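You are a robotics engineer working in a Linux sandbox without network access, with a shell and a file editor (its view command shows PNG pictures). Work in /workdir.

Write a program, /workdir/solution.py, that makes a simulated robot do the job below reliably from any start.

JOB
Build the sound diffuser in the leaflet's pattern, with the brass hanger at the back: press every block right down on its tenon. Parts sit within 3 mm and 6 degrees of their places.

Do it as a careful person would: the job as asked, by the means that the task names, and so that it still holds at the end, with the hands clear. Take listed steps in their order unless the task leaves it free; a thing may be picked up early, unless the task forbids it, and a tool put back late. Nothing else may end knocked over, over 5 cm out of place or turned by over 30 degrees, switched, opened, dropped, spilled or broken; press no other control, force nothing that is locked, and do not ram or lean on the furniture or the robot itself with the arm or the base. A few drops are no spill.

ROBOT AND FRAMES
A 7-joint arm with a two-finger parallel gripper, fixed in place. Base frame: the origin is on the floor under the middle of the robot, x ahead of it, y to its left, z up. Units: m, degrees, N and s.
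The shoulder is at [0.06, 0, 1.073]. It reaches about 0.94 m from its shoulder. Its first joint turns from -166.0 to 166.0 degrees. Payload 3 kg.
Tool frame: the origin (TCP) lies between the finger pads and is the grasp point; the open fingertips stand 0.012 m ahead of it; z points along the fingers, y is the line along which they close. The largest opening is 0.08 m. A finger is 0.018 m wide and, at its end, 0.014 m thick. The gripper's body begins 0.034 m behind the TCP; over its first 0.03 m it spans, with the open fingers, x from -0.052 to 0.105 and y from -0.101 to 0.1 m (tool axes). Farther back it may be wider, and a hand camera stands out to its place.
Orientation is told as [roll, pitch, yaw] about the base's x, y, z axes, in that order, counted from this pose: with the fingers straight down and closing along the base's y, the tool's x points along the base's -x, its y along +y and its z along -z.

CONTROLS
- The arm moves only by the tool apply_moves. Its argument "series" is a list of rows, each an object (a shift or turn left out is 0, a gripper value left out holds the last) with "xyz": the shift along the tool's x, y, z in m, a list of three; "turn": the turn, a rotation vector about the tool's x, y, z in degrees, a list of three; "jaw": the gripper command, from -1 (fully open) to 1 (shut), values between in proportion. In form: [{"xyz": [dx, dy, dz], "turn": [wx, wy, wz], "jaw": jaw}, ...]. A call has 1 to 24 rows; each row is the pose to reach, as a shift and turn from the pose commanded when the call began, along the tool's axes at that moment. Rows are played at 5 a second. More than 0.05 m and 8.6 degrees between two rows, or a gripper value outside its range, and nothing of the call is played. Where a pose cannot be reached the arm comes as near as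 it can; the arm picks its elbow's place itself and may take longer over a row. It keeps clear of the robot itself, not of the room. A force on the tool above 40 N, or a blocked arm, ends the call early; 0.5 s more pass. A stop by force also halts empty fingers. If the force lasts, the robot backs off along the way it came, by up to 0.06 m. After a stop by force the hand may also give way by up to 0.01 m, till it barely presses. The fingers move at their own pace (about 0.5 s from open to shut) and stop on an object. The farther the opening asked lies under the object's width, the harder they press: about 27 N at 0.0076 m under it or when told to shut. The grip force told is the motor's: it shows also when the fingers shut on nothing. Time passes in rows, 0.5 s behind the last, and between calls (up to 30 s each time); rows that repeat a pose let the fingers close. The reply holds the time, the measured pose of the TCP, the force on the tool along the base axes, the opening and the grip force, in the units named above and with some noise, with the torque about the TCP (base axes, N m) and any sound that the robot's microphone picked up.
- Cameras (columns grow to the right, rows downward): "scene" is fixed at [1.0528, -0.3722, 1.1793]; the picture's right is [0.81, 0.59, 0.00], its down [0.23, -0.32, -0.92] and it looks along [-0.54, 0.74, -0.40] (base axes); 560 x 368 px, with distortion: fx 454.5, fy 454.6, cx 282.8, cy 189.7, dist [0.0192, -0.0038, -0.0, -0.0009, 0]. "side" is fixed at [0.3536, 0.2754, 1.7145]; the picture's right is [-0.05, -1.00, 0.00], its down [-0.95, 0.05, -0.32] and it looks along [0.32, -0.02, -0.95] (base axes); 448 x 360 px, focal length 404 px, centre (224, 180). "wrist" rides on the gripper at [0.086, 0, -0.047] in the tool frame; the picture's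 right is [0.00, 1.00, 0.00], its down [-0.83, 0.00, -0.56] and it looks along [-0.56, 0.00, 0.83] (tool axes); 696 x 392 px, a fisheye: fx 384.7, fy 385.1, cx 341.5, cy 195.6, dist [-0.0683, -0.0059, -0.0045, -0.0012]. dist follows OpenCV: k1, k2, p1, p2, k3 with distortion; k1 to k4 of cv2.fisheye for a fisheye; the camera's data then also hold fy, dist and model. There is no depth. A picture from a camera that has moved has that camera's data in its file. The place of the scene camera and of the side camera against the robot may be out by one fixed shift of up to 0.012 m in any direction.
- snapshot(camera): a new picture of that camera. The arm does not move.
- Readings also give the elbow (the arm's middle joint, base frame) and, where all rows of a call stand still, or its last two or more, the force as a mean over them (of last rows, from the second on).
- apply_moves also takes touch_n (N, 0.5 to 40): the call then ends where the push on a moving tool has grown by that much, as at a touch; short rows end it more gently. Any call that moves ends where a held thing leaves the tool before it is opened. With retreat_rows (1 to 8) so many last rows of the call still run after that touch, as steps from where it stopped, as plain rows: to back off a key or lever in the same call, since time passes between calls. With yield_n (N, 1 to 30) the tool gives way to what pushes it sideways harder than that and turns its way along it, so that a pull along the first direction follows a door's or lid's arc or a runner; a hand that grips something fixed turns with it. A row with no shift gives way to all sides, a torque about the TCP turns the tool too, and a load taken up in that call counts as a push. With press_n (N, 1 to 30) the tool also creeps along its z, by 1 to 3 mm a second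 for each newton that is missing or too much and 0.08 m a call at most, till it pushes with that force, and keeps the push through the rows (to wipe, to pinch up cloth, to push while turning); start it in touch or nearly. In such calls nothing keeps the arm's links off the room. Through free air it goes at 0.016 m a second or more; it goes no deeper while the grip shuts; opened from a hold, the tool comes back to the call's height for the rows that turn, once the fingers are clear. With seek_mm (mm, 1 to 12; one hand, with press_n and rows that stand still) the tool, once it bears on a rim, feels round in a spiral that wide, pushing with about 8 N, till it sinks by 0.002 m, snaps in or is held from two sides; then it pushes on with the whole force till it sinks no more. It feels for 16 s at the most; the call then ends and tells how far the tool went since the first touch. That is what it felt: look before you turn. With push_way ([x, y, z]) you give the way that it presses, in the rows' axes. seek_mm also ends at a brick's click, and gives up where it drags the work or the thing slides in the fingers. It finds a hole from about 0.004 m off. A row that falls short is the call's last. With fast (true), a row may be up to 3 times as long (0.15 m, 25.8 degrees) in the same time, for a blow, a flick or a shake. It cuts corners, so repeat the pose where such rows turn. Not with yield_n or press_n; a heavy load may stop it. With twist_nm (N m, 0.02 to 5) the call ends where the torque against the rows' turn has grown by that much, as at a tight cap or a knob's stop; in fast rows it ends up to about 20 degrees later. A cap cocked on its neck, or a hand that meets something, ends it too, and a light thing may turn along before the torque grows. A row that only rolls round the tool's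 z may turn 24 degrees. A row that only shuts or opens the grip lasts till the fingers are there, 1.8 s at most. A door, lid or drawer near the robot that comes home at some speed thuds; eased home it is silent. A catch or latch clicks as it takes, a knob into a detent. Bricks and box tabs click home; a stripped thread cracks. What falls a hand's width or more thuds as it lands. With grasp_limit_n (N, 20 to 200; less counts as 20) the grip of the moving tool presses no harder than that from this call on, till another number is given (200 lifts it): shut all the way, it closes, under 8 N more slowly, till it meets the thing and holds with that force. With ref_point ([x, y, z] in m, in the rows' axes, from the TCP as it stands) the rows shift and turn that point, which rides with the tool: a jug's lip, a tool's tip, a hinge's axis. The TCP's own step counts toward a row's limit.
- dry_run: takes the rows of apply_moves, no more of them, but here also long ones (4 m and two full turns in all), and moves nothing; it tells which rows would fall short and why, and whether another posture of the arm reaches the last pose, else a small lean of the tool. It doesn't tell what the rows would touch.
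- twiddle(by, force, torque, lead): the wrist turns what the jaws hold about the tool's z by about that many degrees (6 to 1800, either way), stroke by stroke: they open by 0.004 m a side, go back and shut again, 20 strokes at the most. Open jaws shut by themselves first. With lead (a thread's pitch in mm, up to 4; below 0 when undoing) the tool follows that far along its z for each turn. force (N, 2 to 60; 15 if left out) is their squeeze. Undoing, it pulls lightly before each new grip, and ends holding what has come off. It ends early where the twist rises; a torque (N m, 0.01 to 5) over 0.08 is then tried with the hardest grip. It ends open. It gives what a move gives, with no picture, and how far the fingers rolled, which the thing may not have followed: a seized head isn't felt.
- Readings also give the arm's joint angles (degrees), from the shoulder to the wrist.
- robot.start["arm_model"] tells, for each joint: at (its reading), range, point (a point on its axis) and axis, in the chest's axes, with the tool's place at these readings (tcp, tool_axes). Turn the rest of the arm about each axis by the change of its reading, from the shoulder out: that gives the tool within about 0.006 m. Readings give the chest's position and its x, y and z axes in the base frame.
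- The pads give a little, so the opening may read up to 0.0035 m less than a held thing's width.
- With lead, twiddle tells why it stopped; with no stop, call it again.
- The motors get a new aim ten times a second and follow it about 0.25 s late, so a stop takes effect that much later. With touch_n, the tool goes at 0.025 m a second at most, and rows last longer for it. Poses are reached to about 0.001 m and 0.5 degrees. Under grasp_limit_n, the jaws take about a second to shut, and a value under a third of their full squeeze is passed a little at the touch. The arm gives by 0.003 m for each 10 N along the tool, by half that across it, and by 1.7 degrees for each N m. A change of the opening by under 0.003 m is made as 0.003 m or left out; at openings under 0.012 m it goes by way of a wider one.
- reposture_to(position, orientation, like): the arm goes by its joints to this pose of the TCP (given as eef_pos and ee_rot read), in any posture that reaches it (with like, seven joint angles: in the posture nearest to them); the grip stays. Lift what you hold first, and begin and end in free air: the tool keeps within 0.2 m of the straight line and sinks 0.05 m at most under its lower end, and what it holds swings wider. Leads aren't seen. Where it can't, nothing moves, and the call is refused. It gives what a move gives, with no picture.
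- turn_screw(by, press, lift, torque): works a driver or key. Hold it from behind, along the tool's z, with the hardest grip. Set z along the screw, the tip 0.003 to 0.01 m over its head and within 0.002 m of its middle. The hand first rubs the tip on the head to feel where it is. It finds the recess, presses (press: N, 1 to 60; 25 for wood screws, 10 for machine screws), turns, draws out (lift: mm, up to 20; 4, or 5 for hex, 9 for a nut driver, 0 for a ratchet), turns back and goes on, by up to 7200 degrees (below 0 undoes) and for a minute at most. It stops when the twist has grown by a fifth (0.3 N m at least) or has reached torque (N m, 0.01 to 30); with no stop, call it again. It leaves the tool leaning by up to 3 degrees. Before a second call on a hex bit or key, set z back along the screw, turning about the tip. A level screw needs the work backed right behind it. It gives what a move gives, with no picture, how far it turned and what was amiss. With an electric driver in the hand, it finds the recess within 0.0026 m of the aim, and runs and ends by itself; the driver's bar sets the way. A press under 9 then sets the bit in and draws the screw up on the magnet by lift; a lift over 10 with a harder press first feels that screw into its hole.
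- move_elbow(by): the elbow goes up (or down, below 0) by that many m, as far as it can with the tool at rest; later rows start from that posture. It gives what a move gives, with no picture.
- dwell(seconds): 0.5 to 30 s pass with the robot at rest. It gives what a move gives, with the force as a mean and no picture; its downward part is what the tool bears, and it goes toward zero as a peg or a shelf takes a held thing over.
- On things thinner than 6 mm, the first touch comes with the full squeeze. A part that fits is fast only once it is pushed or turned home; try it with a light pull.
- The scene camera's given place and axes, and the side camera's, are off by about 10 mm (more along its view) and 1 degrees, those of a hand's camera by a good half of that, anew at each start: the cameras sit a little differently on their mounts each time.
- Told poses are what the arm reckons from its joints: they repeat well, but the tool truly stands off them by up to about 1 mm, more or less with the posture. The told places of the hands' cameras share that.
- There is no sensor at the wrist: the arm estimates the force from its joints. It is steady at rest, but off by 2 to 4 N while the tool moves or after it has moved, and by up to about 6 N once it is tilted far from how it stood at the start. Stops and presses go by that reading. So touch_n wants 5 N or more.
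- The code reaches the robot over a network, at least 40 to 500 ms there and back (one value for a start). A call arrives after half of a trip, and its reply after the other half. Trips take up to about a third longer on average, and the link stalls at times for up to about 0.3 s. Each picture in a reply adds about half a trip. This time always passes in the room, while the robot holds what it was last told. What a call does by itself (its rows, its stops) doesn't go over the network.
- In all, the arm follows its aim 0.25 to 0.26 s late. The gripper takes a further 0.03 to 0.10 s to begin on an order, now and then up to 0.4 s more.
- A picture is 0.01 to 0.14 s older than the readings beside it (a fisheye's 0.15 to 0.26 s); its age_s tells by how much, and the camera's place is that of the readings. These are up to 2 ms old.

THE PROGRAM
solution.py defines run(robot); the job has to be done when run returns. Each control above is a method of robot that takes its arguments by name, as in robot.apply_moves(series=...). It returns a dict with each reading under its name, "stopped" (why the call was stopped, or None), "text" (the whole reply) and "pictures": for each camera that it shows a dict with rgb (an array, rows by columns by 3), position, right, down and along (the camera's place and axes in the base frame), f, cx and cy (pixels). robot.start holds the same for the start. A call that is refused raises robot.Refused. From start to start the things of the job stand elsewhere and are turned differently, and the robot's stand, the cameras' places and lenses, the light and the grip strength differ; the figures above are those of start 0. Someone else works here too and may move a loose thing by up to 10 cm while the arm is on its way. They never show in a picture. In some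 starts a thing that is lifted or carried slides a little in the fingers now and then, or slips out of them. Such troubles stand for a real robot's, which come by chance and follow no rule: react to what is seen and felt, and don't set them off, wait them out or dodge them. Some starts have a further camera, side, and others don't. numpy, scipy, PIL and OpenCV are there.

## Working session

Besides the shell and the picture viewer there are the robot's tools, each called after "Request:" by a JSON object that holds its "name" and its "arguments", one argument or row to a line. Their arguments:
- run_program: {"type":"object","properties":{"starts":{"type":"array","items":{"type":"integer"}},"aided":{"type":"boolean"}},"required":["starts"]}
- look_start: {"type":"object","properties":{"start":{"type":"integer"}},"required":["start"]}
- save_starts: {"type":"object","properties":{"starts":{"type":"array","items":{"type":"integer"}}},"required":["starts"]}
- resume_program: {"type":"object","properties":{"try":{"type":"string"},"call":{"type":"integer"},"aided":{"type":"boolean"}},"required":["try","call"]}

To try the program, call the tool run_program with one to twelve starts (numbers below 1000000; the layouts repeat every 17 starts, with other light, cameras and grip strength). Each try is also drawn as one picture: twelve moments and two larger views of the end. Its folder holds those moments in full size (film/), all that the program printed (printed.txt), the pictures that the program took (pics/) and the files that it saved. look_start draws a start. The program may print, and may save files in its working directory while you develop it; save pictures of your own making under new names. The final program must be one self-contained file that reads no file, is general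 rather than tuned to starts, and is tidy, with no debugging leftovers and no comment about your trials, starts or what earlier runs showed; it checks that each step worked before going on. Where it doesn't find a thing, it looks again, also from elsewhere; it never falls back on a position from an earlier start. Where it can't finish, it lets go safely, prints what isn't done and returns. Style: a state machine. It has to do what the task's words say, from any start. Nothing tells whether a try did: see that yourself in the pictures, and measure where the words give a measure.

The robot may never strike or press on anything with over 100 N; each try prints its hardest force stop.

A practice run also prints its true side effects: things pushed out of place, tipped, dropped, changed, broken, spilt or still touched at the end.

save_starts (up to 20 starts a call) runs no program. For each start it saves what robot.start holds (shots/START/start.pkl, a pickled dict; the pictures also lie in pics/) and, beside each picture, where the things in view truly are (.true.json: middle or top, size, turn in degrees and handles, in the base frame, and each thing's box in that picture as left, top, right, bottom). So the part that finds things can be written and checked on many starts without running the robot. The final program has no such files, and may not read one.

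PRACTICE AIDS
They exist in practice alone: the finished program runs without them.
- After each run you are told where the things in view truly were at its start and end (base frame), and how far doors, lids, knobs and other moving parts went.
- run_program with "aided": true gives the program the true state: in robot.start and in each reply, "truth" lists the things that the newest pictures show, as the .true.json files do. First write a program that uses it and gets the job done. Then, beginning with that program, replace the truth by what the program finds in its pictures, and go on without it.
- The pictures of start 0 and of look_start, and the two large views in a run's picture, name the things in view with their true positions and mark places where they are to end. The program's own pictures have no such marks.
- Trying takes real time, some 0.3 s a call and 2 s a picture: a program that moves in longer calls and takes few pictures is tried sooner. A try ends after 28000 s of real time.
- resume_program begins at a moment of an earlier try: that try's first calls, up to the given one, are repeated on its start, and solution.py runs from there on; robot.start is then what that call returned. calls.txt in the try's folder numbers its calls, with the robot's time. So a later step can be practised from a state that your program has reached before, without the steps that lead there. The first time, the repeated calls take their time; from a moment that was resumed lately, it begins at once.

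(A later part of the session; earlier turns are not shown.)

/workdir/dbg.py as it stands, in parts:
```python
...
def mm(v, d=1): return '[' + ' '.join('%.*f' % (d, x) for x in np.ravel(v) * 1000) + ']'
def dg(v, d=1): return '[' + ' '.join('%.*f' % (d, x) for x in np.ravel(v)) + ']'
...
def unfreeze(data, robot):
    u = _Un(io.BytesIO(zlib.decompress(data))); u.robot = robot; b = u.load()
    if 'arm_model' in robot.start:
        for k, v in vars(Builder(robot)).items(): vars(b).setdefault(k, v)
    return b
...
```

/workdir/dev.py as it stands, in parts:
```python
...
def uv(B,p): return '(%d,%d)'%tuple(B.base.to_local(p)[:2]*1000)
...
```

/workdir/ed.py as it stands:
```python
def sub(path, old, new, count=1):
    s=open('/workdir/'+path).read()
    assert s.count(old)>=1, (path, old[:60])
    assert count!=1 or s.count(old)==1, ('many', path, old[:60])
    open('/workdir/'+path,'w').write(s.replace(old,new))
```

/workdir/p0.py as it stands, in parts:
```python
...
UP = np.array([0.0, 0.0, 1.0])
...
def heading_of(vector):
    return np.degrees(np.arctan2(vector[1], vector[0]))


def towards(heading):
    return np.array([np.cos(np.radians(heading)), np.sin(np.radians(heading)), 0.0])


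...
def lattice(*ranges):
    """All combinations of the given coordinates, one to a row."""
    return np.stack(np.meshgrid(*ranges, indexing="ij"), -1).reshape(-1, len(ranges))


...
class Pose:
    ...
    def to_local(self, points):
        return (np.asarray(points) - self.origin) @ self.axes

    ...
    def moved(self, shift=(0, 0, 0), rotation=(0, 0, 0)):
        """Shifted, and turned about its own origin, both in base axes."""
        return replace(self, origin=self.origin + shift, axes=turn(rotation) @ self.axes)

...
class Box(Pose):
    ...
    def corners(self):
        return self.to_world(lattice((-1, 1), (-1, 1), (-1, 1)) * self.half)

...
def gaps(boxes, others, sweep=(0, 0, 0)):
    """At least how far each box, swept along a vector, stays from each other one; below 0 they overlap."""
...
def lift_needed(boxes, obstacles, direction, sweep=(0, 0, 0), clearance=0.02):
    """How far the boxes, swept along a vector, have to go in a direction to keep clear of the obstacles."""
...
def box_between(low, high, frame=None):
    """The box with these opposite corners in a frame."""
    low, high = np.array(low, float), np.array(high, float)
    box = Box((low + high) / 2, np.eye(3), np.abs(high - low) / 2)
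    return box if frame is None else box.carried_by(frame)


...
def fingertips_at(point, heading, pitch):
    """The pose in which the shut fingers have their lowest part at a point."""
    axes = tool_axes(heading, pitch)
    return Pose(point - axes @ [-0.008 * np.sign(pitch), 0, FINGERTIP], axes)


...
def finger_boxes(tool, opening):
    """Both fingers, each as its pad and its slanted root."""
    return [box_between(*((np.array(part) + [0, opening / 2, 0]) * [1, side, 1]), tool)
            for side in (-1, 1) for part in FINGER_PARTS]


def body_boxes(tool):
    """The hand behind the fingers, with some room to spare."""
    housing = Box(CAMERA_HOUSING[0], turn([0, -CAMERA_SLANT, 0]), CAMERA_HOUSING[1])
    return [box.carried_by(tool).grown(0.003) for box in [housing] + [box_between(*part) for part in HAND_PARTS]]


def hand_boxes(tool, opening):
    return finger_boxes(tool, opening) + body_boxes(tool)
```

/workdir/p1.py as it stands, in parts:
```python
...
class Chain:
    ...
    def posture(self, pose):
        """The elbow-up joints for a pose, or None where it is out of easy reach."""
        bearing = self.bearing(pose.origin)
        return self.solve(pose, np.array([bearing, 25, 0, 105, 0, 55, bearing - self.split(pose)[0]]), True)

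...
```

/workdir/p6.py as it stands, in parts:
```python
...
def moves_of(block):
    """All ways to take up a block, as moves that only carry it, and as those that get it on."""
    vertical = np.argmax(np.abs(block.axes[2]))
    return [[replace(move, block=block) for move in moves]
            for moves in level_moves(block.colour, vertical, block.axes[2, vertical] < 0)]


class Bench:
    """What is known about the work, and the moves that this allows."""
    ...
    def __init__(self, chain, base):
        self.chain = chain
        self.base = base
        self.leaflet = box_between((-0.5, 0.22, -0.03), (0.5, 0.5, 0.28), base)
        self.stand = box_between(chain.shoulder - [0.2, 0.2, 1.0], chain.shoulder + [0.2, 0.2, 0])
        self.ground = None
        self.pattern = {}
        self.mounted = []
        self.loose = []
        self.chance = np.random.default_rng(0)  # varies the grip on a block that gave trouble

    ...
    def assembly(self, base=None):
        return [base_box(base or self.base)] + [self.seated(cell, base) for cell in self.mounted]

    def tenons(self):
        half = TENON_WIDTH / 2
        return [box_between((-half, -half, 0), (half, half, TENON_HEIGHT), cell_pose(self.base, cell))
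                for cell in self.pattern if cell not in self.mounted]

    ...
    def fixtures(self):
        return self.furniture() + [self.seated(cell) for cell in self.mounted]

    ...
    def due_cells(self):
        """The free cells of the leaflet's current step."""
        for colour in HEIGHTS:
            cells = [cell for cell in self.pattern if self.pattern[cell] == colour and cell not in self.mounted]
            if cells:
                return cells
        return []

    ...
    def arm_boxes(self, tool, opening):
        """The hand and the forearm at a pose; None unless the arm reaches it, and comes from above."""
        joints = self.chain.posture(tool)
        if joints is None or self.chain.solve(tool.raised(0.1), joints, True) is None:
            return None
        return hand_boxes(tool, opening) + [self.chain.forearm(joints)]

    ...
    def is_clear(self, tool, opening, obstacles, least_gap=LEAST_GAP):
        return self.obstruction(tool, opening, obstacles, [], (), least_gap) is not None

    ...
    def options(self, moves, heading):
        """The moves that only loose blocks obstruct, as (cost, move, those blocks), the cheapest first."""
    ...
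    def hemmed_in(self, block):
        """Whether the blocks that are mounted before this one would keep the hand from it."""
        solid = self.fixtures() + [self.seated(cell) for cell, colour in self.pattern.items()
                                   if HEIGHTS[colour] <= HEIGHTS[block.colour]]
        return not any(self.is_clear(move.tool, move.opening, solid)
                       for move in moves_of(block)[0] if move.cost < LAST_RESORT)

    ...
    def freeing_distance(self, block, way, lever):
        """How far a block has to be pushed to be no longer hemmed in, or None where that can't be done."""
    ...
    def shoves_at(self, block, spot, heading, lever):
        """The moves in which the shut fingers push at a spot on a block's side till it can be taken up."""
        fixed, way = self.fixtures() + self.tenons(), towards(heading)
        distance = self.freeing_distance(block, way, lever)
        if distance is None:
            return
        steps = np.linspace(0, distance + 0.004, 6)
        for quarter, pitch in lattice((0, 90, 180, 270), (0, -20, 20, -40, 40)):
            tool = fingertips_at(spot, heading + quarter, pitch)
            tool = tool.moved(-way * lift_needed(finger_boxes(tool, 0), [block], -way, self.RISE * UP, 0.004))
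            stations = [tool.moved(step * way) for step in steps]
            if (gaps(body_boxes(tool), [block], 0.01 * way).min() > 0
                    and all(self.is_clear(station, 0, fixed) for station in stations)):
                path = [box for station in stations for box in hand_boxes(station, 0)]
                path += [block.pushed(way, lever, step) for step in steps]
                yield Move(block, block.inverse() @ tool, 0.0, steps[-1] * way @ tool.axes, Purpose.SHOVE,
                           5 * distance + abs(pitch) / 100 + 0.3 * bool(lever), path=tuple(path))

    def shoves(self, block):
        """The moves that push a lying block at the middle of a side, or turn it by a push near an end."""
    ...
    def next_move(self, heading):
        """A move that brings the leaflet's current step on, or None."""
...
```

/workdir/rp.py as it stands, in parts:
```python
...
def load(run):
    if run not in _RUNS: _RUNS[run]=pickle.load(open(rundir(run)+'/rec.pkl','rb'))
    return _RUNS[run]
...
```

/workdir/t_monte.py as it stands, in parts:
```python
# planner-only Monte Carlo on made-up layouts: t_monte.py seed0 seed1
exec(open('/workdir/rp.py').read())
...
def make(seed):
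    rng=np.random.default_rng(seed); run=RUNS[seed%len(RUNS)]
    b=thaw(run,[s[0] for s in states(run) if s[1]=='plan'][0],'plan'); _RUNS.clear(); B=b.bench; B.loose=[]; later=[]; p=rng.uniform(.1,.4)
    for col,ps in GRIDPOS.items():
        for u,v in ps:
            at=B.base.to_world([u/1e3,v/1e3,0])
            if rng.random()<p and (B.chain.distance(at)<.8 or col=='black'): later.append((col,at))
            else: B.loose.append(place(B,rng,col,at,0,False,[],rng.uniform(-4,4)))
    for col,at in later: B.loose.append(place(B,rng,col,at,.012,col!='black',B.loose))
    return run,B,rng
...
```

```bash
cd /workdir && export OMP_NUM_THREADS=1 && cat > t_stuck.py <<'E'
exec(open('/workdir/rp.py').read())
_ECHO=False
def getB(n):
    class R: start={}
    return unfreeze(pickle.load(open(f'/tmp/stuck{n}.pkl','rb')),R)
def plot(B,name):
    im=np.full((600,1100,3),255,np.uint8); P=lambda p:(B.base.to_local(p)[...,:2]*[1000,-1000]+[540,300]).astype(np.int32)
    g=B.ground; m=cv2.resize(np.uint8(g.to_edge>0)[::-1],None,fx=4,fy=4,interpolation=0); im[20:20+m.shape[0],20:20+m.shape[1]][m[:,:1080]>0]=225
    C={'black':(40,40,40),'teal':(140,130,20),'cream':(120,200,220),'orange':(20,120,240)}
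    for b in [g.mat,B.leaflet]+B.assembly()+B.loose:
        h=cv2.convexHull(P(b.corners())); c=C.get(getattr(b,'colour',0))
        cv2.fillConvexPoly(im,h,c) if c else cv2.polylines(im,[h],1,(0,0,0))
    for r in (.4,.8): cv2.circle(im,tuple(map(int,P(B.chain.shoulder))),int(r*1000),(0,0,255))
    cv2.imwrite(f'/workdir/v/{name}.png',cv2.resize(im,None,fx=.6,fy=.6,interpolation=cv2.INTER_AREA))
if __name__=='__main__':
  for n in sys.argv[1:]:
    B=getB(n); plot(B,'stuck'+n); print(n,B.due_cells())
    for x in B.loose:
        if x.colour!=B.pattern[B.due_cells()[0]]: continue
        print(x.colour,uv(B,x.origin),dg(B.base.axes.T@x.axes[:,2],2),'hem',B.hemmed_in(x),'opts',[(len(bl)) for c,m,bl in B.options(sum(moves_of(x),[]),45)][:20])
        for k in range(3):
            for s in (-1,1):
                if abs(x.axes[2,k])<.5:
                    w=towards(heading_of(s*x.axes[:,k])); print('  ',dg(B.base.axes.T@w,2),[B.freeing_distance(x,w,l) for l in (0,-.034,.034)])
        print('  shoves',len(list(B.shoves(x))))
    m=B.next_move(45); print('next',m and (m.purpose,m.block.colour))
E
python3 t_stuck.py 65
```

```text
65 [(1, 2)]
orange (134,-57) [0.16 0.99 0.00] hem True opts []
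   [0.99 -0.16 0.00] [np.float64(0.08000000000000002), np.float64(0.05), np.float64(0.06500000000000002)]
   [-0.99 0.16 0.00] [None, None, None]
   [-0.16 -0.99 0.00] [None, None, None]
   [0.16 0.99 0.00] [np.float64(0.09500000000000001), None, None]
  shoves 0
next None
```

View /workdir/v/stuck65.png

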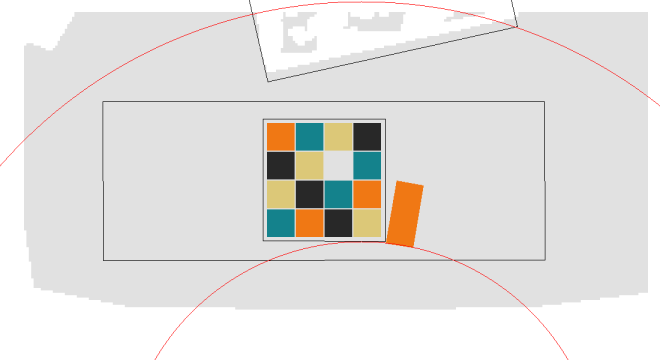

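```bash
cd /workdir && export OMP_NUM_THREADS=1 && cat > /tmp/a.py <<'E'
__name__='x'; exec(open('/workdir/t_stuck.py').read())
B=getB(65); x=B.loose[0]; fixed=B.fixtures()+B.tenons()
heading=heading_of(x.axes[:,2]); way=towards(heading); spot=x.origin-x.half[2]*x.axes[:,2]+.004*UP
for q,p in lattice((0,90,180,270),(0,-20,20,-30,30,-40,40)):
    tool=fingertips_at(spot,heading+q,p); tool=tool.moved(-way*lift_needed(finger_boxes(tool,0),[x],-way,B.RISE*UP,.004))
    st=[tool.moved(s*way) for s in np.linspace(0,.099,6)]
    print(q,p,'body %.0f'%(1e3*gaps(body_boxes(tool),[x],.01*way).min()),mm([gaps(hand_boxes(s,0),fixed,B.RISE*UP).min() for s in st],0),''.join('-' if B.arm_boxes(s,0) is None else 'y' for s in st))
E
python3 /tmp/a.py; grep -h FAIL /tmp/m?.txt | cut -c1-400; cat /tmp/m?.txt | wc -l
```

```text
0 0 body 25 [-16 -29 -29 -32 -43 -45] --yyyy
0 -20 body 30 [-37 -20 -29 -36 -37 -47] ------
0 20 body 14 [-29 -38 -40 -54 -55 -39] yyyyyy
0 -30 body 33 [-69 -52 -36 -37 -44 -40] ------
0 30 body 3 [-38 -44 -52 -58 -51 -33] yyyyyy
0 -40 body 35 [-95 -79 -63 -47 -49 -47] ------
0 40 body -10 [-47 -49 -65 -60 -46 -26] yyyyyy
90 0 body 25 [-14 -8 -20 -20 -18 -15] ---yyy
90 -20 body 18 [1 -4 -4 -3 -2 -1] yyyyyy
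90 20 body 18 [-23 -23 -31 -39 -23 -40] yyyyyy
90 -30 body 16 [9 7 7 7 9 11] yyyyyy
90 30 body 16 [-36 -41 -41 -41 -41 -45] yyyyyy
90 -40 body 14 [13 13 13 13 13 13] yyyyyy
90 40 body 14 [-47 -53 -58 -58 -58 -58] yyyyyy
180 0 body 25 [-16 -29 -29 -32 -43 -45] --yyyy
180 -20 body 5 [-29 -38 -40 -54 -55 -39] yyyyyy
180 20 body 30 [-37 -20 -29 -36 -37 -47] ------
180 -30 body -14 [-38 -44 -52 -58 -51 -33] yyyyyy
180 30 body 33 [-69 -52 -36 -37 -44 -40] ------
180 -40 body -32 [-47 -49 -65 -60 -46 -26] yyyyyy
180 40 body 35 [-95 -79 -63 -47 -49 -47] ------
270 0 body 25 [-14 -3 -3 -5 -19 -23] ---yyy
270 -20 body 18 [-23 -23 -23 -23 -23 -34] ------
270 20 body 18 [1 10 10 -2 -6 -6] yyyyyy
270 -30 body 16 [-36 -41 -41 -41 -41 -41] ------
270 30 body 16 [9 18 18 6 6 6] yyyyyy
270 -40 body 14 [-47 -51 -58 -58 -58 -58] ------
270 40 body 14 [15 20 20 16 15 15] yyyyyy
65 start302 FAIL 24 38s B pa:t B pa:o B pa:t B T ~t T T pa:o T C C C C O O !o pr:o_ pr:o_ O STUCK  | o_(134,-57)r0.45
29
```

```bash
cd /workdir && export OMP_NUM_THREADS=1 && cat >> /tmp/a.py <<'E'
print()
for q,p in((90,-30),(90,-40),(270,40)):
    tool=fingertips_at(spot,heading+q,p); tool=tool.moved(-way*lift_needed(finger_boxes(tool,0),[x],-way,B.RISE*UP,.004))
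    print(mm(gaps(B.arm_boxes(tool,0)[-1:],fixed,B.RISE*UP)[0,:5],0),dg(B.chain.posture(tool),0),B.is_clear(tool,0,fixed))
print(len(list(B.shoves_at(x,spot,heading,0))))
E
python3 /tmp/a.py | tail -4
```

```text
[60 -31 154 172 180] [30 15 -0 151 62 34 -154] False
[89 -13 147 165 173] [24 17 -0 148 63 45 -160] False
[90 -13 147 165 173] [24 17 -0 148 63 45 20] False
0
```

```bash
cd /workdir && export OMP_NUM_THREADS=1 && python3 - <<'E'
from ed import sub
sub('p6.py','box_between(chain.shoulder - [0.2, 0.2, 1.0], chain.shoulder + [0.2, 0.2, 0])','box_between(chain.shoulder - [0.14, 0.14, 1.0], chain.shoulder + [0.14, 0.14, 0])')
sub('p6.py','(0, -20, 20, -40, 40)):','(0, -20, 20, -32, 32, -42, 42)):')
sub('t_stuck.py','''    return unfreeze(pickle.load(open(f'/tmp/stuck{n}.pkl','rb')),R)''','''    B=unfreeze(pickle.load(open(f'/tmp/stuck{n}.pkl','rb')),R); B.stand=Bench(B.chain,B.base).stand; return B''')
sub('t_monte.py','B=b.bench; B.loose=[];','B=b.bench; B.stand=Bench(B.chain,B.base).stand; B.loose=[];')
E
python3 t_stuck.py 65 | tail -2; sleep 560;  cat /tmp/m?.txt | wc -l
```

```text
  shoves 8
next (<Purpose.SHOVE: 4>, 'orange')
63
```

```bash
sleep 575;  cat /tmp/m?.txt | wc -l
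```

```text
98
```

```bash
sleep 575;  cat /tmp/m?.txt | wc -l; grep -h FAIL /tmp/m?.txt | cut -c1-520
```

```text
120
19 start304 FAIL 22 24s pa:t B !b pa:t B B pa:o B T T pa:o T pa:o !t T C !c C !c_ pr:c_ C STUCK  | o(166,-79)r0.56 o(-450,-139)r0.52 o(320,-29)r0.69 o(-399,90)r0.69 c_(-132,-81)r0.47
40 start301 FAIL 16 108s pa:c_ !o B B pa:t !b pa:o B pa:t !b B T ~t T pa:c STUCK  | o(-450,-139)r0.49 o_(-259,-162)r0.40 o(-244,80)r0.64 c(230,0)r0.69 t(-322,-80)r0.49 o_(-319,8)r0.58 c_(-420,110)r0.70 c_(-252,-87)r0.47 c_(-252,-16)r0.54 t_(-175,72)r0.63
59 start211 FAIL 19 99s B B pa:t B pa:o B T T pa:o T pr:t_ pr:t_ T C pr:c_ pr:c_ ~c C STUCK  | o(-399,140)r0.74 o(200,60)r0.70 o_(251,-59)r0.63 o_(-251,86)r0.65 c_(-171,5)r0.56 c_(-202,53)r0.61
65 start302 FAIL 24 38s B pa:t B pa:o B pa:t B T ~t T T pa:o T C C C C O O !o pr:o_ pr:o_ O STUCK  | o_(134,-57)r0.45
97 start201 FAIL 26 39s B ~b B !b pa:o B pa:t !b B T pa:o T pr:t_ T !t_ pa:o pr:t_ pr:t_ T C !c_ pr:c_ pr:c_ C pa:o STUCK  | o(400,-99)r0.74 o(243,-80)r0.64 o(-449,-139)r0.49 o(-399,70)r0.66 c_(-170,-75)r0.48 c_(-218,-108)r0.45
106 start210 FAIL 28 124s pa:t_ B pa:t B B B T pr:t_ T pa:c pr:t_ pr:t_ T pa:o pa:c_ pa:c_ pr:t_ pr:t_ T C pr:c_ C pr:c_ ~c_ pr:c_ C pa:o STUCK  | o(-410,130)r0.72 o_(163,-80)r0.59 o_(241,-85)r0.63 o_(-303,-3)r0.56 c_(-243,-2)r0.55
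```

```bash
cd /workdir && export OMP_NUM_THREADS=1; python3 t_stuck.py 19 40 59 97 106 | sed 's/np.float64//g; s/000000000[0-9]*//g' | cut -c1-150; python3 - <<'E'
import cv2,numpy as np
I=[cv2.imread(f'/workdir/v/stuck{n}.png') for n in (19,40,59,97,106,65)]
cv2.imwrite('/workdir/v/stuck.png',np.vstack([np.hstack(I[k:k+2]) for k in (0,2,4)]))
E
```

```text
19 [(1, 1)]
cream (-132,-81) [0.16 -0.99 0.00] hem True opts []
   [-0.99 -0.16 0.00] [(0.08), (0.035), (0.05)]
   [0.99 0.16 0.00] [None, None, None]
   [-0.16 0.99 0.00] [(0.11), None, None]
   [0.16 -0.99 0.00] [(0.08), None, None]
  shoves 6
next (<Purpose.SHOVE: 4>, 'cream')
40 [(1, 3), (2, 2)]
teal (-322,-80) [0.00 0.00 1.00] hem False opts [1, 1, 1, 1, 1, 1, 1, 1, 1, 1, 1, 1, 1, 1, 1, 1, 1, 1, 1, 1]
   [-1.00 -0.00 0.00] [(0.02), (0.02), (0.02)]
   [1.00 0.00 0.00] [(0.02), (0.02), (0.02)]
   [0.00 -1.00 0.00] [(0.02), (0.02), (0.02)]
   [-0.00 1.00 0.00] [(0.02), (0.02), (0.02)]
  shoves 70
teal (-175,72) [0.72 0.70 0.00] hem False opts [0, 0, 1, 1, 1, 1, 1, 0, 1, 1, 1, 1, 1, 1, 1, 1, 1, 1, 1, 1]
   [0.70 -0.72 0.00] [(0.02), (0.02), (0.02)]
   [-0.70 0.72 0.00] [(0.02), (0.02), (0.02)]
   [-0.72 -0.70 0.00] [(0.02), (0.02), (0.02)]
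   [0.72 0.70 0.00] [(0.02), (0.02), (0.02)]
  shoves 51
next None
59 [(0, 2), (1, 1)]
cream (-171,5) [-0.60 -0.80 0.00] hem False opts [1, 1, 1, 1, 1, 1, 1, 1, 1, 1, 1, 1, 1, 1]
   [-0.80 0.60 0.00] [(0.02), (0.02), (0.05)]
   [0.80 -0.60 0.00] [(0.02), (0.02), (0.05)]
   [0.60 0.80 0.00] [(0.02), (0.02), (0.05)]
   [-0.60 -0.80 0.00] [(0.02), (0.02), (0.05)]
  shoves 31
cream (-202,53) [-0.61 -0.80 0.00] hem False opts [2, 2, 2, 2, 2, 2, 2, 2, 2, 2, 2, 2, 2, 2, 2, 2, 2, 2, 2, 2]
   [-0.80 0.61 0.00] [(0.02), (0.02), (0.02)]
   [0.80 -0.61 0.00] [(0.02), (0.02), (0.02)]
   [0.61 0.80 0.00] [(0.02), (0.02), (0.02)]
   [-0.61 -0.80 0.00] [(0.02), (0.02), (0.02)]
  shoves 92
next None
97 [(0, 2), (1, 1)]
cream (-170,-75) [-0.52 0.85 0.00] hem False opts [1, 1, 1, 1, 1, 1, 1, 1, 1]
   [0.85 0.52 0.00] [(0.02), (0.065), (0.02)]
   [-0.85 -0.52 0.00] [(0.02), (0.065), (0.02)]
   [0.52 -0.85 0.00] [(0.08), (0.065), (0.02)]
   [-0.52 0.85 0.00] [(0.02), (0.065), (0.02)]
  shoves 26
cream (-218,-108) [-0.73 0.68 0.00] hem False opts [1, 1, 1, 1, 1, 1, 1, 1, 1, 1, 1, 1, 1, 1, 1, 1, 1, 1, 1, 1]
   [0.68 0.73 0.00] [(0.02), (0.02), (0.02)]
   [-0.68 -0.73 0.00] [(0.02), (0.02), (0.02)]
   [0.73 -0.68 0.00] [(0.02), (0.02), (0.02)]
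   [-0.73 0.68 0.00] [(0.02), (0.02), (0.02)]
  shoves 89
next None
106 [(1, 1)]
cream (-243,-2) [0.19 0.98 0.00] hem False opts [1, 1, 1, 1, 1, 1, 1, 1, 1, 1, 1, 1, 1, 1, 1, 1, 1, 1, 1, 1]
   [0.98 -0.19 0.00] [(0.02), (0.02), (0.02)]
   [-0.98 0.19 0.00] [(0.02), (0.02), (0.02)]
   [-0.19 -0.98 0.00] [(0.02), (0.02), (0.02)]
   [0.19 0.98 0.00] [(0.02), (0.02), (0.02)]
  shoves 106
next None
```

View /workdir/v/stuck.png

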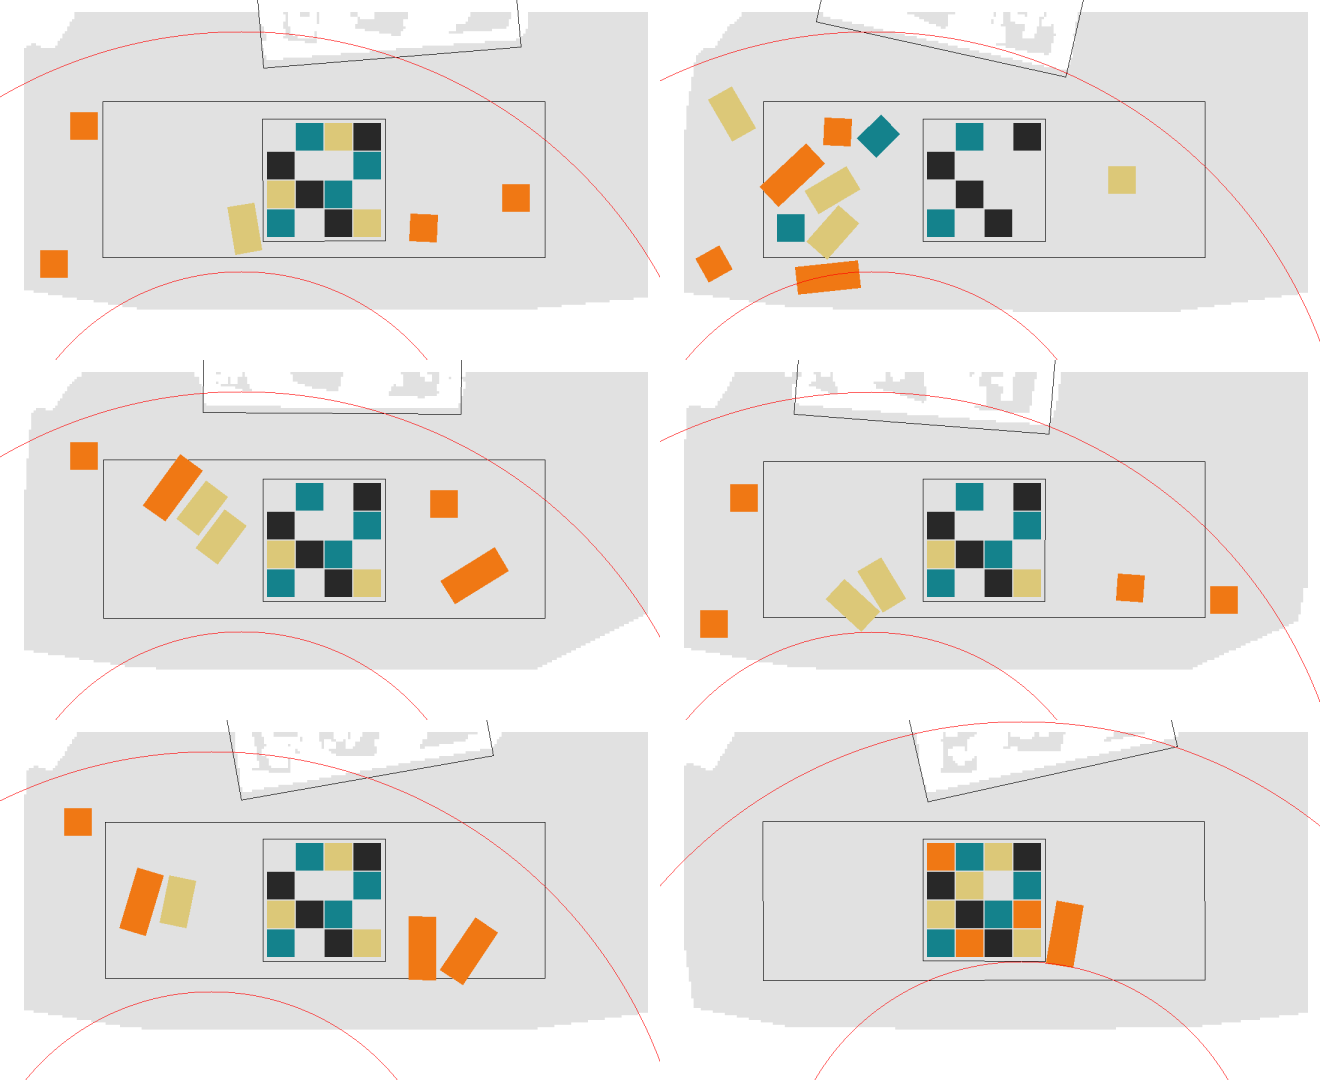

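```bash
cd /workdir && cat p6.py
```

```text
# ---------------------------------------------------------------------------------------------
# Planning
# ---------------------------------------------------------------------------------------------

GRIP_DEPTHS = (0.025, 0.018, 0.009)  # of the TCP under the block's top
FINGERTIP_DEPTH, LAST_RESORT = -0.002, 3.0  # the grip for a block between other things, and its cost
GRIP_PITCHES = (0, -12, 12, -25, 25, -35, 35, -45, 45, -55, 55)


class Purpose(Enum):
    MOUNT = auto()    # onto a tenon
    PREPARE = auto()  # to where, or into the pose in which, it can be taken on from
    PARK = auto()     # out of the hand's way
    SHOVE = auto()    # along the ground, to where it can be taken up


@dataclass(eq=False)
class Move:
    """One trip of a block."""
    block: Block
    grip: Pose              # the tool in the block's frame
    width: float            # between the pads
    aim: np.ndarray         # in the tool frame: the direction that is to point up at the end, or the shove
    purpose: Purpose
    cost: float
    keep_clear: tuple = ()  # boxes that the block must not be put into
    path: tuple = ()        # boxes that a shove passes through
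    setbacks: int = 0

    @property
    def tool(self):
        return self.block @ self.grip

    @property
    def opening(self):
        return self.width and self.width + 0.012

    def held(self):
        return self.block.placed(self.grip.inverse())


@functools.lru_cache(None)
def level_moves(colour, vertical, flipped):
    """The moves of a block that rests with one of its axes vertical. Deep grips cost less, as they hold better."""
    block = Block.of(colour, np.zeros(3), turn([180 * flipped, 0, 0]) @ np.roll(np.eye(3), 2 - vertical, 0))
    top = block.half[vertical]
    deepest = min(GRIP_DEPTHS[0], 2 * top - FINGERTIP - 0.005)
    carrying, useful = [], []
    for along, side, pitch in itertools.product({0, 1, 2} - {vertical}, (-1, 1), GRIP_PITCHES):
        across = 3 - along - vertical
        forward, reach, width = block.axes[:, along] * side, block.half[along], 2 * block.half[across]
        axes, leaning = tool_axes(heading_of(forward), pitch), np.sign(pitch) * forward

        def add(moves, offset, depth, up, purpose, cost):
            tool = Pose(UP * (top - min(depth, deepest)) + forward * offset, axes)
            floor = Box(-up * (0.5 + np.abs(up @ block.axes) @ block.half), block.axes, np.full(3, 0.5))
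            if width < 0.06 and gaps(body_boxes(tool), [block, floor.grown(0.004)]).min() > 0:
                moves.append(Move(block, block.inverse() @ tool, width, up @ axes, purpose, cost + 0.5 * (across == 2)))

        for depth in {min(depth, deepest) for depth in GRIP_DEPTHS}:
            cost = 0.5 * (deepest - depth) / (deepest - GRIP_DEPTHS[-1])
            for offset in (0, reach - 0.02, 0.02 - reach) if reach > 0.025 else (0,):
                add(carrying, offset, depth, UP, Purpose.PREPARE, cost + abs(pitch) / 100 + 8 * abs(offset))
            if block.upright() and abs(pitch) < 15:
                add(useful, 0, depth, UP, Purpose.MOUNT, cost + abs(pitch) / 40)
        if abs(pitch) < 30:
            add(carrying, 0, FINGERTIP_DEPTH, UP, Purpose.PREPARE, LAST_RESORT + abs(pitch) / 100)
        if abs(pitch) > 20 and leaning @ block.axes[:, 2] > block.axes[2, 2] + 0.5:
            for depth, cost in ((0.017, 0.0), (0.011, 0.3), (0.005, 0.9)):
                cost += abs(abs(pitch) - 45) / 60
                add(useful, np.sign(pitch) * (reach - depth), depth, leaning, Purpose.PREPARE, cost)
    return carrying, useful


def moves_of(block):
    """All ways to take up a block, as moves that only carry it, and as those that get it on."""
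    vertical = np.argmax(np.abs(block.axes[2]))
    return [[replace(move, block=block) for move in moves]
            for moves in level_moves(block.colour, vertical, block.axes[2, vertical] < 0)]


class Bench:
    """What is known about the work, and the moves that this allows."""
    LEAST_GAP = 0.003
    RISE = 0.15        # how far the way up from a place of work has to be free
    EASY_REACH = 0.58

    def __init__(self, chain, base):
        self.chain = chain
        self.base = base
        self.leaflet = box_between((-0.5, 0.22, -0.03), (0.5, 0.5, 0.28), base)
        self.stand = box_between(chain.shoulder - [0.14, 0.14, 1.0], chain.shoulder + [0.14, 0.14, 0])
        self.ground = None
        self.pattern = {}
        self.mounted = []
        self.loose = []
        self.chance = np.random.default_rng(0)  # varies the grip on a block that gave trouble

    # What stands where

    def seated(self, cell, base=None):
        """The block of a cell where it belongs."""
        pose = cell_pose(base or self.base, cell).raised(HEIGHTS[self.pattern[cell]] / 2)
        return Block.of(self.pattern[cell], pose.origin, pose.axes)

    def assembly(self, base=None):
        return [base_box(base or self.base)] + [self.seated(cell, base) for cell in self.mounted]

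    def tenons(self):
        half = TENON_WIDTH / 2
        return [box_between((-half, -half, 0), (half, half, TENON_HEIGHT), cell_pose(self.base, cell))
                for cell in self.pattern if cell not in self.mounted]

    def furniture(self):
        ground = [self.ground.mat, self.ground.table] if self.ground else []
        return [self.leaflet, self.stand, base_box(self.base)] + ground

    def fixtures(self):
        return self.furniture() + [self.seated(cell) for cell in self.mounted]

    def ceiling(self):
        """The space that a block might take up unbeknown."""
        (left, right), (front, back) = WORK_AREA
        return box_between((left, front, -0.05), (right, back, max(HEIGHTS.values()) - BASE_THICKNESS), self.base)

    def others(self, block):
        return [other for other in self.loose if other is not block]

    def due_cells(self):
        """The free cells of the leaflet's current step."""
        for colour in HEIGHTS:
            cells = [cell for cell in self.pattern if self.pattern[cell] == colour and cell not in self.mounted]
            if cells:
                return cells
        return []

    def lacking(self):
        """The colours of which not all blocks are accounted for."""
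        colours = [block.colour for block in self.loose] + [self.pattern[cell] for cell in self.mounted]
        return [colour for colour in HEIGHTS if colours.count(colour) < GRID]

    def refit_base(self, views, others):
        """Follows the base, which has some play in its stops."""
        def edges_of(base, view):
            boxes = self.assembly(base)
            found = [rim_edges(base, view, boxes[1:] + others)]
            for block in boxes[1:]:
                points, directions, _ = box_edges(block, view, 7, BEVEL)
                seen = view.sees(points, boxes + others, -0.0005) & (points[:, 2] > block.origin[2])
                found.append((points[seen], directions[seen], np.full(seen.sum(), 0.6)))
            return tuple(np.concatenate(part) for part in zip(*found))

        self.base = fit(self.base, edges_of, views, freedom_of(0.003, 0.003, yaw=1.2))
        return support(self.base, edges_of, views)[0]

    # Where the hand can go

    def arm_boxes(self, tool, opening):
        """The hand and the forearm at a pose; None unless the arm reaches it, and comes from above."""
        joints = self.chain.posture(tool)
        if joints is None or self.chain.solve(tool.raised(0.1), joints, True) is None:
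            return None
        return hand_boxes(tool, opening) + [self.chain.forearm(joints)]

    def obstruction(self, tool, opening, fixed, loose, load=(), least_gap=LEAST_GAP):
        """The loose blocks in the arm's way down to a pose, and a cost; None if moving them won't do."""
        rise = self.RISE * way_up(tool)
        if gaps(hand_boxes(tool, opening), fixed, rise).min() < least_gap:
            return None
        boxes = self.arm_boxes(tool, opening)
        if boxes is None or gaps(boxes[-1:], fixed, rise).min() < least_gap:
            return None
        room = gaps(boxes + list(load), loose, rise).min(0) if loose else np.zeros(0)
        blockers = [block for block, gap in zip(loose, room) if gap < least_gap]
        least = np.r_[room[room >= least_gap], gaps(boxes, fixed, rise).min()].min()
        return blockers, 1.1 * len(blockers) + 0.4 * max(0.0, 1 - least / 0.008)

    def is_clear(self, tool, opening, obstacles, least_gap=LEAST_GAP):
        return self.obstruction(tool, opening, obstacles, [], (), least_gap) is not None

    def turning(self, tool, heading):
        """A small cost for turning the hand to a pose from a heading, and for twisting the wrist."""
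        own = self.chain.split(tool)[0]
        return (abs(own - heading) + abs(own - self.chain.bearing(tool.origin))) / 2000

    def options(self, moves, heading):
        """The moves that only loose blocks obstruct, as (cost, move, those blocks), the cheapest first."""
        fixed, found = self.fixtures() + self.tenons(), []
        for move in moves:
            core = move.block.grown(-0.008)  # whatever is over it rests on the block
            verdict = self.obstruction(move.tool, move.opening, fixed, self.others(move.block), (core,) + move.path)
            if verdict:
                cost = move.cost + verdict[1] + self.turning(move.tool, heading)
                cost += move.block.setbacks * self.chance.uniform(0.2, 0.6)
                found.append((cost, move, verdict[0]))
        return sorted(found, key=lambda entry: entry[0])

    def mountings(self, held, heading, loose, least_gap=LEAST_GAP):
        """The ways to mount a block held thus, as (cost, cell, seated block, blocks in the way)."""
        fixed, found = self.fixtures(), []
        for cell, quarter in itertools.product(self.due_cells(), (0, 90, 180, 270)):
            seated = self.seated(cell).moved(rotation=UP * quarter)
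            tool = seated @ held.inverse()
            verdict = self.obstruction(tool, RELEASE_OPENING, fixed, loose, [seated], least_gap)
            if verdict:
                found.append((verdict[1] + self.turning(tool, heading), cell, seated, verdict[0]))
        return sorted(found, key=lambda entry: entry[0])

    def pressing(self, point, heading):
        """The most upright clear pose in which the shut fingers touch a point with their lowest part, or None."""
        changes = lattice((0, -8, 8, -16, 16), range(-180, 180, 15))
        for pitch, turned in sorted(changes, key=lambda change: np.abs(change) @ [30, 1]):
            tool = fingertips_at(point, heading + turned, pitch)
            if self.is_clear(tool.raised(0.005), 0.0, self.fixtures() + self.loose):
                return tool
        return None

    def spots(self, block, others):
        """Places to put a block down, the roomiest first."""
        points = plan_points(self.base, *(np.arange(low, high, 0.01) for low, high in WORK_AREA)).reshape(-1, 3)
        stretch, edge = np.abs(self.chain.distance(points) - self.EASY_REACH), self.ground.edge_distance(points)
        room = np.abs(self.base.to_local(points))[:, :2].max(1) - 1.5 * PITCH
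        for other in others:
            local = other.to_local(np.c_[points[:, :2], np.full(len(points), other.origin[2])])
            outside = np.linalg.norm(np.maximum(np.abs(local) - other.half, 0), axis=1)
            room = np.minimum(room, outside + BLOCK_WIDTH / 2)
        off_rim = np.abs((np.abs(self.ground.mat.to_local(points)) - self.ground.mat.half)[:, :2].max(1))
        merit = (np.minimum(room, 0.15) + 0.9 * np.minimum(edge, 0.09) - 0.6 * np.maximum(stretch - 0.12, 0)
                 - 0.04 * np.linalg.norm(points - block.origin, axis=1))
        merit[(edge < 0.043) | (off_rim < 0.031) | (room < 0.06) | (stretch > 0.2)] = -np.inf
        while merit.max() > -np.inf:
            best = points[merit.argmax()]
            merit[np.linalg.norm(points - best, axis=1) < 0.025] = -np.inf
            yield best

    def can_get_on(self, block, solid, slack):
        """Whether the next step with a block could be taken at once, with a grip not much worse than the best."""
        useful = moves_of(block)[1]
        least = min(move.cost for move in useful)
        return any(self.is_clear(move.tool, move.opening, solid) for move in useful if move.cost < least + slack)

    def hemmed_in(self, block):
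        """Whether the blocks that are mounted before this one would keep the hand from it."""
        solid = self.fixtures() + [self.seated(cell) for cell, colour in self.pattern.items()
                                   if HEIGHTS[colour] <= HEIGHTS[block.colour]]
        return not any(self.is_clear(move.tool, move.opening, solid)
                       for move in moves_of(block)[0] if move.cost < LAST_RESORT)

    def is_awry(self, block):
        """Whether a block leans or rests on something else than the ground."""
        return np.linalg.norm(block.lean()) > 12 or block.origin[2] - block.rise() > self.ground.mat_top + 0.006

    def resting_place(self, move, held, least_gap=LEAST_GAP):
        """The block where a move can put it down, or None."""
        others = self.others(move.block)
        solid = self.fixtures() + self.tenons() + others
        standing = [self.leaflet] + self.assembly() + others + list(move.keep_clear)
        turned = held.carried_by(move.tool).moved(rotation=swing(move.tool.axes @ move.aim, UP))
        level = turned.moved(rotation=turned.lean())
        square = heading_of(self.base.axes[:, 0]) - heading_of(level.axes[:, np.argmin(np.abs(level.axes[2]))])
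        turns = sorted(wrap(square + np.arange(0, 360, 30)), key=abs)
        spots = list(itertools.islice(self.spots(move.block, others), 60))
        demands = ((0.008, 0.25, spots[:20]), (0.0, 0.25, spots), (0.0, 1.2, spots))
        for margin, slack, spot, angle in ((margin, slack, spot, angle) for margin, slack, some in demands
                                           for spot in some for angle in turns):
            block = self.ground.rest(level.moved(spot - level.origin, UP * angle))
            if block is None or gaps([block], standing, self.RISE * UP).min() < 0.015:
                continue
            tool = block @ held.inverse()
            if (gaps(body_boxes(tool), solid, self.RISE * UP).min() > margin
                    and self.is_clear(tool, move.opening, solid, least_gap)
                    and (move.purpose is Purpose.PARK or self.can_get_on(block, solid, slack))
                    and not self.hemmed_in(block)):
                return block
        return None

    def freeing_distance(self, block, way, lever):
        """How far a block has to be pushed to be no longer hemmed in, or None where that can't be done."""
        fixed = self.fixtures() + self.tenons()
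        for distance in np.arange(0.02, 0.07 if lever else 0.26, 0.015):
            pushed = block.pushed(way, lever, distance)
            if self.ground.edge_distance(pushed.origin) < 0.045 or gaps([pushed.grown(-0.003)], fixed).min() < 0:
                return None
            if not self.hemmed_in(block.pushed(way, lever, distance - 0.01)):
                return distance
        return None

    def shoves_at(self, block, spot, heading, lever):
        """The moves in which the shut fingers push at a spot on a block's side till it can be taken up."""
        fixed, way = self.fixtures() + self.tenons(), towards(heading)
        distance = self.freeing_distance(block, way, lever)
        if distance is None:
            return
        steps = np.linspace(0, distance + 0.004, 6)
        for quarter, pitch in lattice((0, 90, 180, 270), (0, -20, 20, -32, 32, -42, 42)):
            tool = fingertips_at(spot, heading + quarter, pitch)
            tool = tool.moved(-way * lift_needed(finger_boxes(tool, 0), [block], -way, self.RISE * UP, 0.004))
            stations = [tool.moved(step * way) for step in steps]
            if (gaps(body_boxes(tool), [block], 0.01 * way).min() > 0
                    and all(self.is_clear(station, 0, fixed) for station in stations)):
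                path = [box for station in stations for box in hand_boxes(station, 0)]
                path += [block.pushed(way, lever, step) for step in steps]
                yield Move(block, block.inverse() @ tool, 0.0, steps[-1] * way @ tool.axes, Purpose.SHOVE,
                           5 * distance + abs(pitch) / 100 + 0.3 * bool(lever), path=tuple(path))

    def shoves(self, block):
        """The moves that push a lying block at the middle of a side, or turn it by a push near an end."""
        level = np.argsort(np.abs(block.axes[2]))[:2]
        for (along, across), side in itertools.product((level, level[::-1]), (-1, 1)):
            heading, most = heading_of(side * block.axes[:, along]), block.half[across] - 0.018
            middle = block.origin - side * block.half[along] * block.axes[:, along] + 0.004 * UP
            for lever in (0, -most, most) if most > 0.02 else (0,):
                yield from self.shoves_at(block, middle + 1.4 * lever * towards(heading - 90), heading, lever)

    def clear_above(self, tool, boxes_at, obstacles):
        """The lowest pose above tool at which the boxes keep well clear of the obstacles."""
        return tool.moved(way_up(tool) * lift_needed(boxes_at(tool), obstacles, way_up(tool)))

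    def hazard(self, poses):
        """How likely a block that slips on this way is to tumble far, and off the bench."""
        points = np.array([pose.origin for pose in poses])
        near_edge = np.exp(-self.ground.edge_distance(points) / 0.06)
        return (points[:, 2] - self.ground.table_top) ** 2 @ (1 + 10 * near_edge)

    def route(self, start, end, joints, boxes_at, obstacles, loaded):
        """The poses of a clear way that the arm can follow, or None. A load goes the least hazardous way."""
        def lifted(detour):
            path = [start] + self.chain.through([start, *detour, end], 0.027, pause=False)
            lifts = [lift_needed(boxes_at(a), obstacles, UP, b.origin - a.origin) for a, b in zip(path, path[1:])]
            apart = np.abs(np.arange(len(path))[:, None] - np.arange(len(lifts)) - 0.5) - 0.5
            path = [pose.raised(max(lift, 0)) for pose, lift in zip(path, (lifts - 0.02 * apart).max(1))]
            return self.chain.through([start, path[0]]) + path[1:] + [path[-1]] + self.chain.through([path[-1], end])

        halfway = self.chain.blend(start, end, [0.5])[0]
        sideways = towards(heading_of(end.origin - start.origin) + 90)
        detours = [[halfway.moved(sideways * aside)] for aside in (0, -0.06, 0.06, -0.12, 0.12, -0.2, 0.2)]
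        posture = self.chain.posture(end)
        if posture is not None:
            detours.insert(1, [self.chain.forward(between)[0] for between in np.linspace(joints, posture, 7)[1:-1]])
        ways = sorted(map(lifted, detours), key=self.hazard) if loaded else map(lifted, detours)
        return next((way for way in ways if self.chain.can_follow(way, joints)), None)

    def viewpoint(self, target, heading, slant, distance, clear_of=()):
        """A pose from which the camera looks at target about as asked, past the given boxes; or None."""
        obstacles = self.fixtures() + [self.ceiling()]
        changes = lattice((0, 8, 16, -8, -16), (0, -0.04, 0.04), (0, 15, -15, 30, -30))
        for more_slant, farther, turned in sorted(changes, key=lambda change: np.abs(change / [8, 0.04, 15]).sum()):
            axes = tool_axes(heading + turned, CAMERA_SLANT - 7 - slant - more_slant)
            back = turn(UP * (heading + turned)) @ turn([0, -slant - more_slant, 0]) @ UP * (distance + farther)
            tool = Pose(target + back - axes @ CAMERA_PLACE, axes)
            sight = [Box(target + 0.03 * unit(back), np.eye(3), np.full(3, 0.014))]
            if (self.is_clear(tool.raised(-0.02), MAX_OPENING, obstacles)
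                    and (not clear_of or gaps(sight, clear_of, back).min() > 0)):
                return tool
        return None

    # What to do next

    def next_move(self, heading):
        """A move that brings the leaflet's current step on, or None."""
        hemmed = [block for block in self.loose if self.hemmed_in(block)]
        misplaced = [block for block in self.loose if block in hemmed or self.is_awry(block)]
        move = self.clear_away(misplaced, (), heading, 2)
        move = move or self.first_possible([move for block in hemmed for move in self.shoves(block)], heading, 2)
        if move:
            return move
        due = self.seated(self.due_cells()[0])
        held = due.placed(Pose(UP * (due.half[2] - GRIP_DEPTHS[-1]), FINGERS_DOWN).inverse())
        for _, _, seated, blockers in self.mountings(held, heading, self.loose):
            if not blockers:
                break
            move = self.clear_away(blockers, (seated, *hand_boxes(seated @ held.inverse(), MAX_OPENING)), heading, 1)
            if move:
                return move
        moves = []
        for block in self.loose:
            if block.colour == due.colour:
                carrying, useful = moves_of(block)
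                extra, least = 0 if block.upright() else 1, min(move.cost for move in useful)
                moves += [replace(move, cost=move.cost + extra + least + 1.2) for move in carrying]
                if block.ends_known or block.upright():
                    moves += [replace(move, cost=move.cost + extra) for move in useful]
        return self.first_possible(moves, heading, 2)

    def clear_away(self, blockers, keep_clear, heading, depth):
        moves = [replace(move, purpose=Purpose.PARK, keep_clear=keep_clear)
                 for block in blockers for move in moves_of(block)[0]]
        return self.first_possible(moves, heading, depth)

    def first_possible(self, moves, heading, depth):
        """The cheapest of the moves that can be made, or else a move that clears the way for one."""
        def mountable(move):
            return any(not blockers for *_, blockers in self.mountings(move.held(), heading, self.others(move.block)))

        options = ((move, blockers) for _, move, blockers in self.options(moves, heading)
                   if move.purpose is not Purpose.MOUNT or mountable(move))
        for move, blockers in itertools.islice(options, 6 + 7 * depth):
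            if blockers:
                way = move.keep_clear + move.path + tuple(self.arm_boxes(move.tool, move.opening))
                move = depth and self.clear_away(blockers, way, heading, depth - 1)
            elif move.purpose in (Purpose.PREPARE, Purpose.PARK):
                move = self.resting_place(move, move.held()) and move
            if move:
                return move
        return None
```

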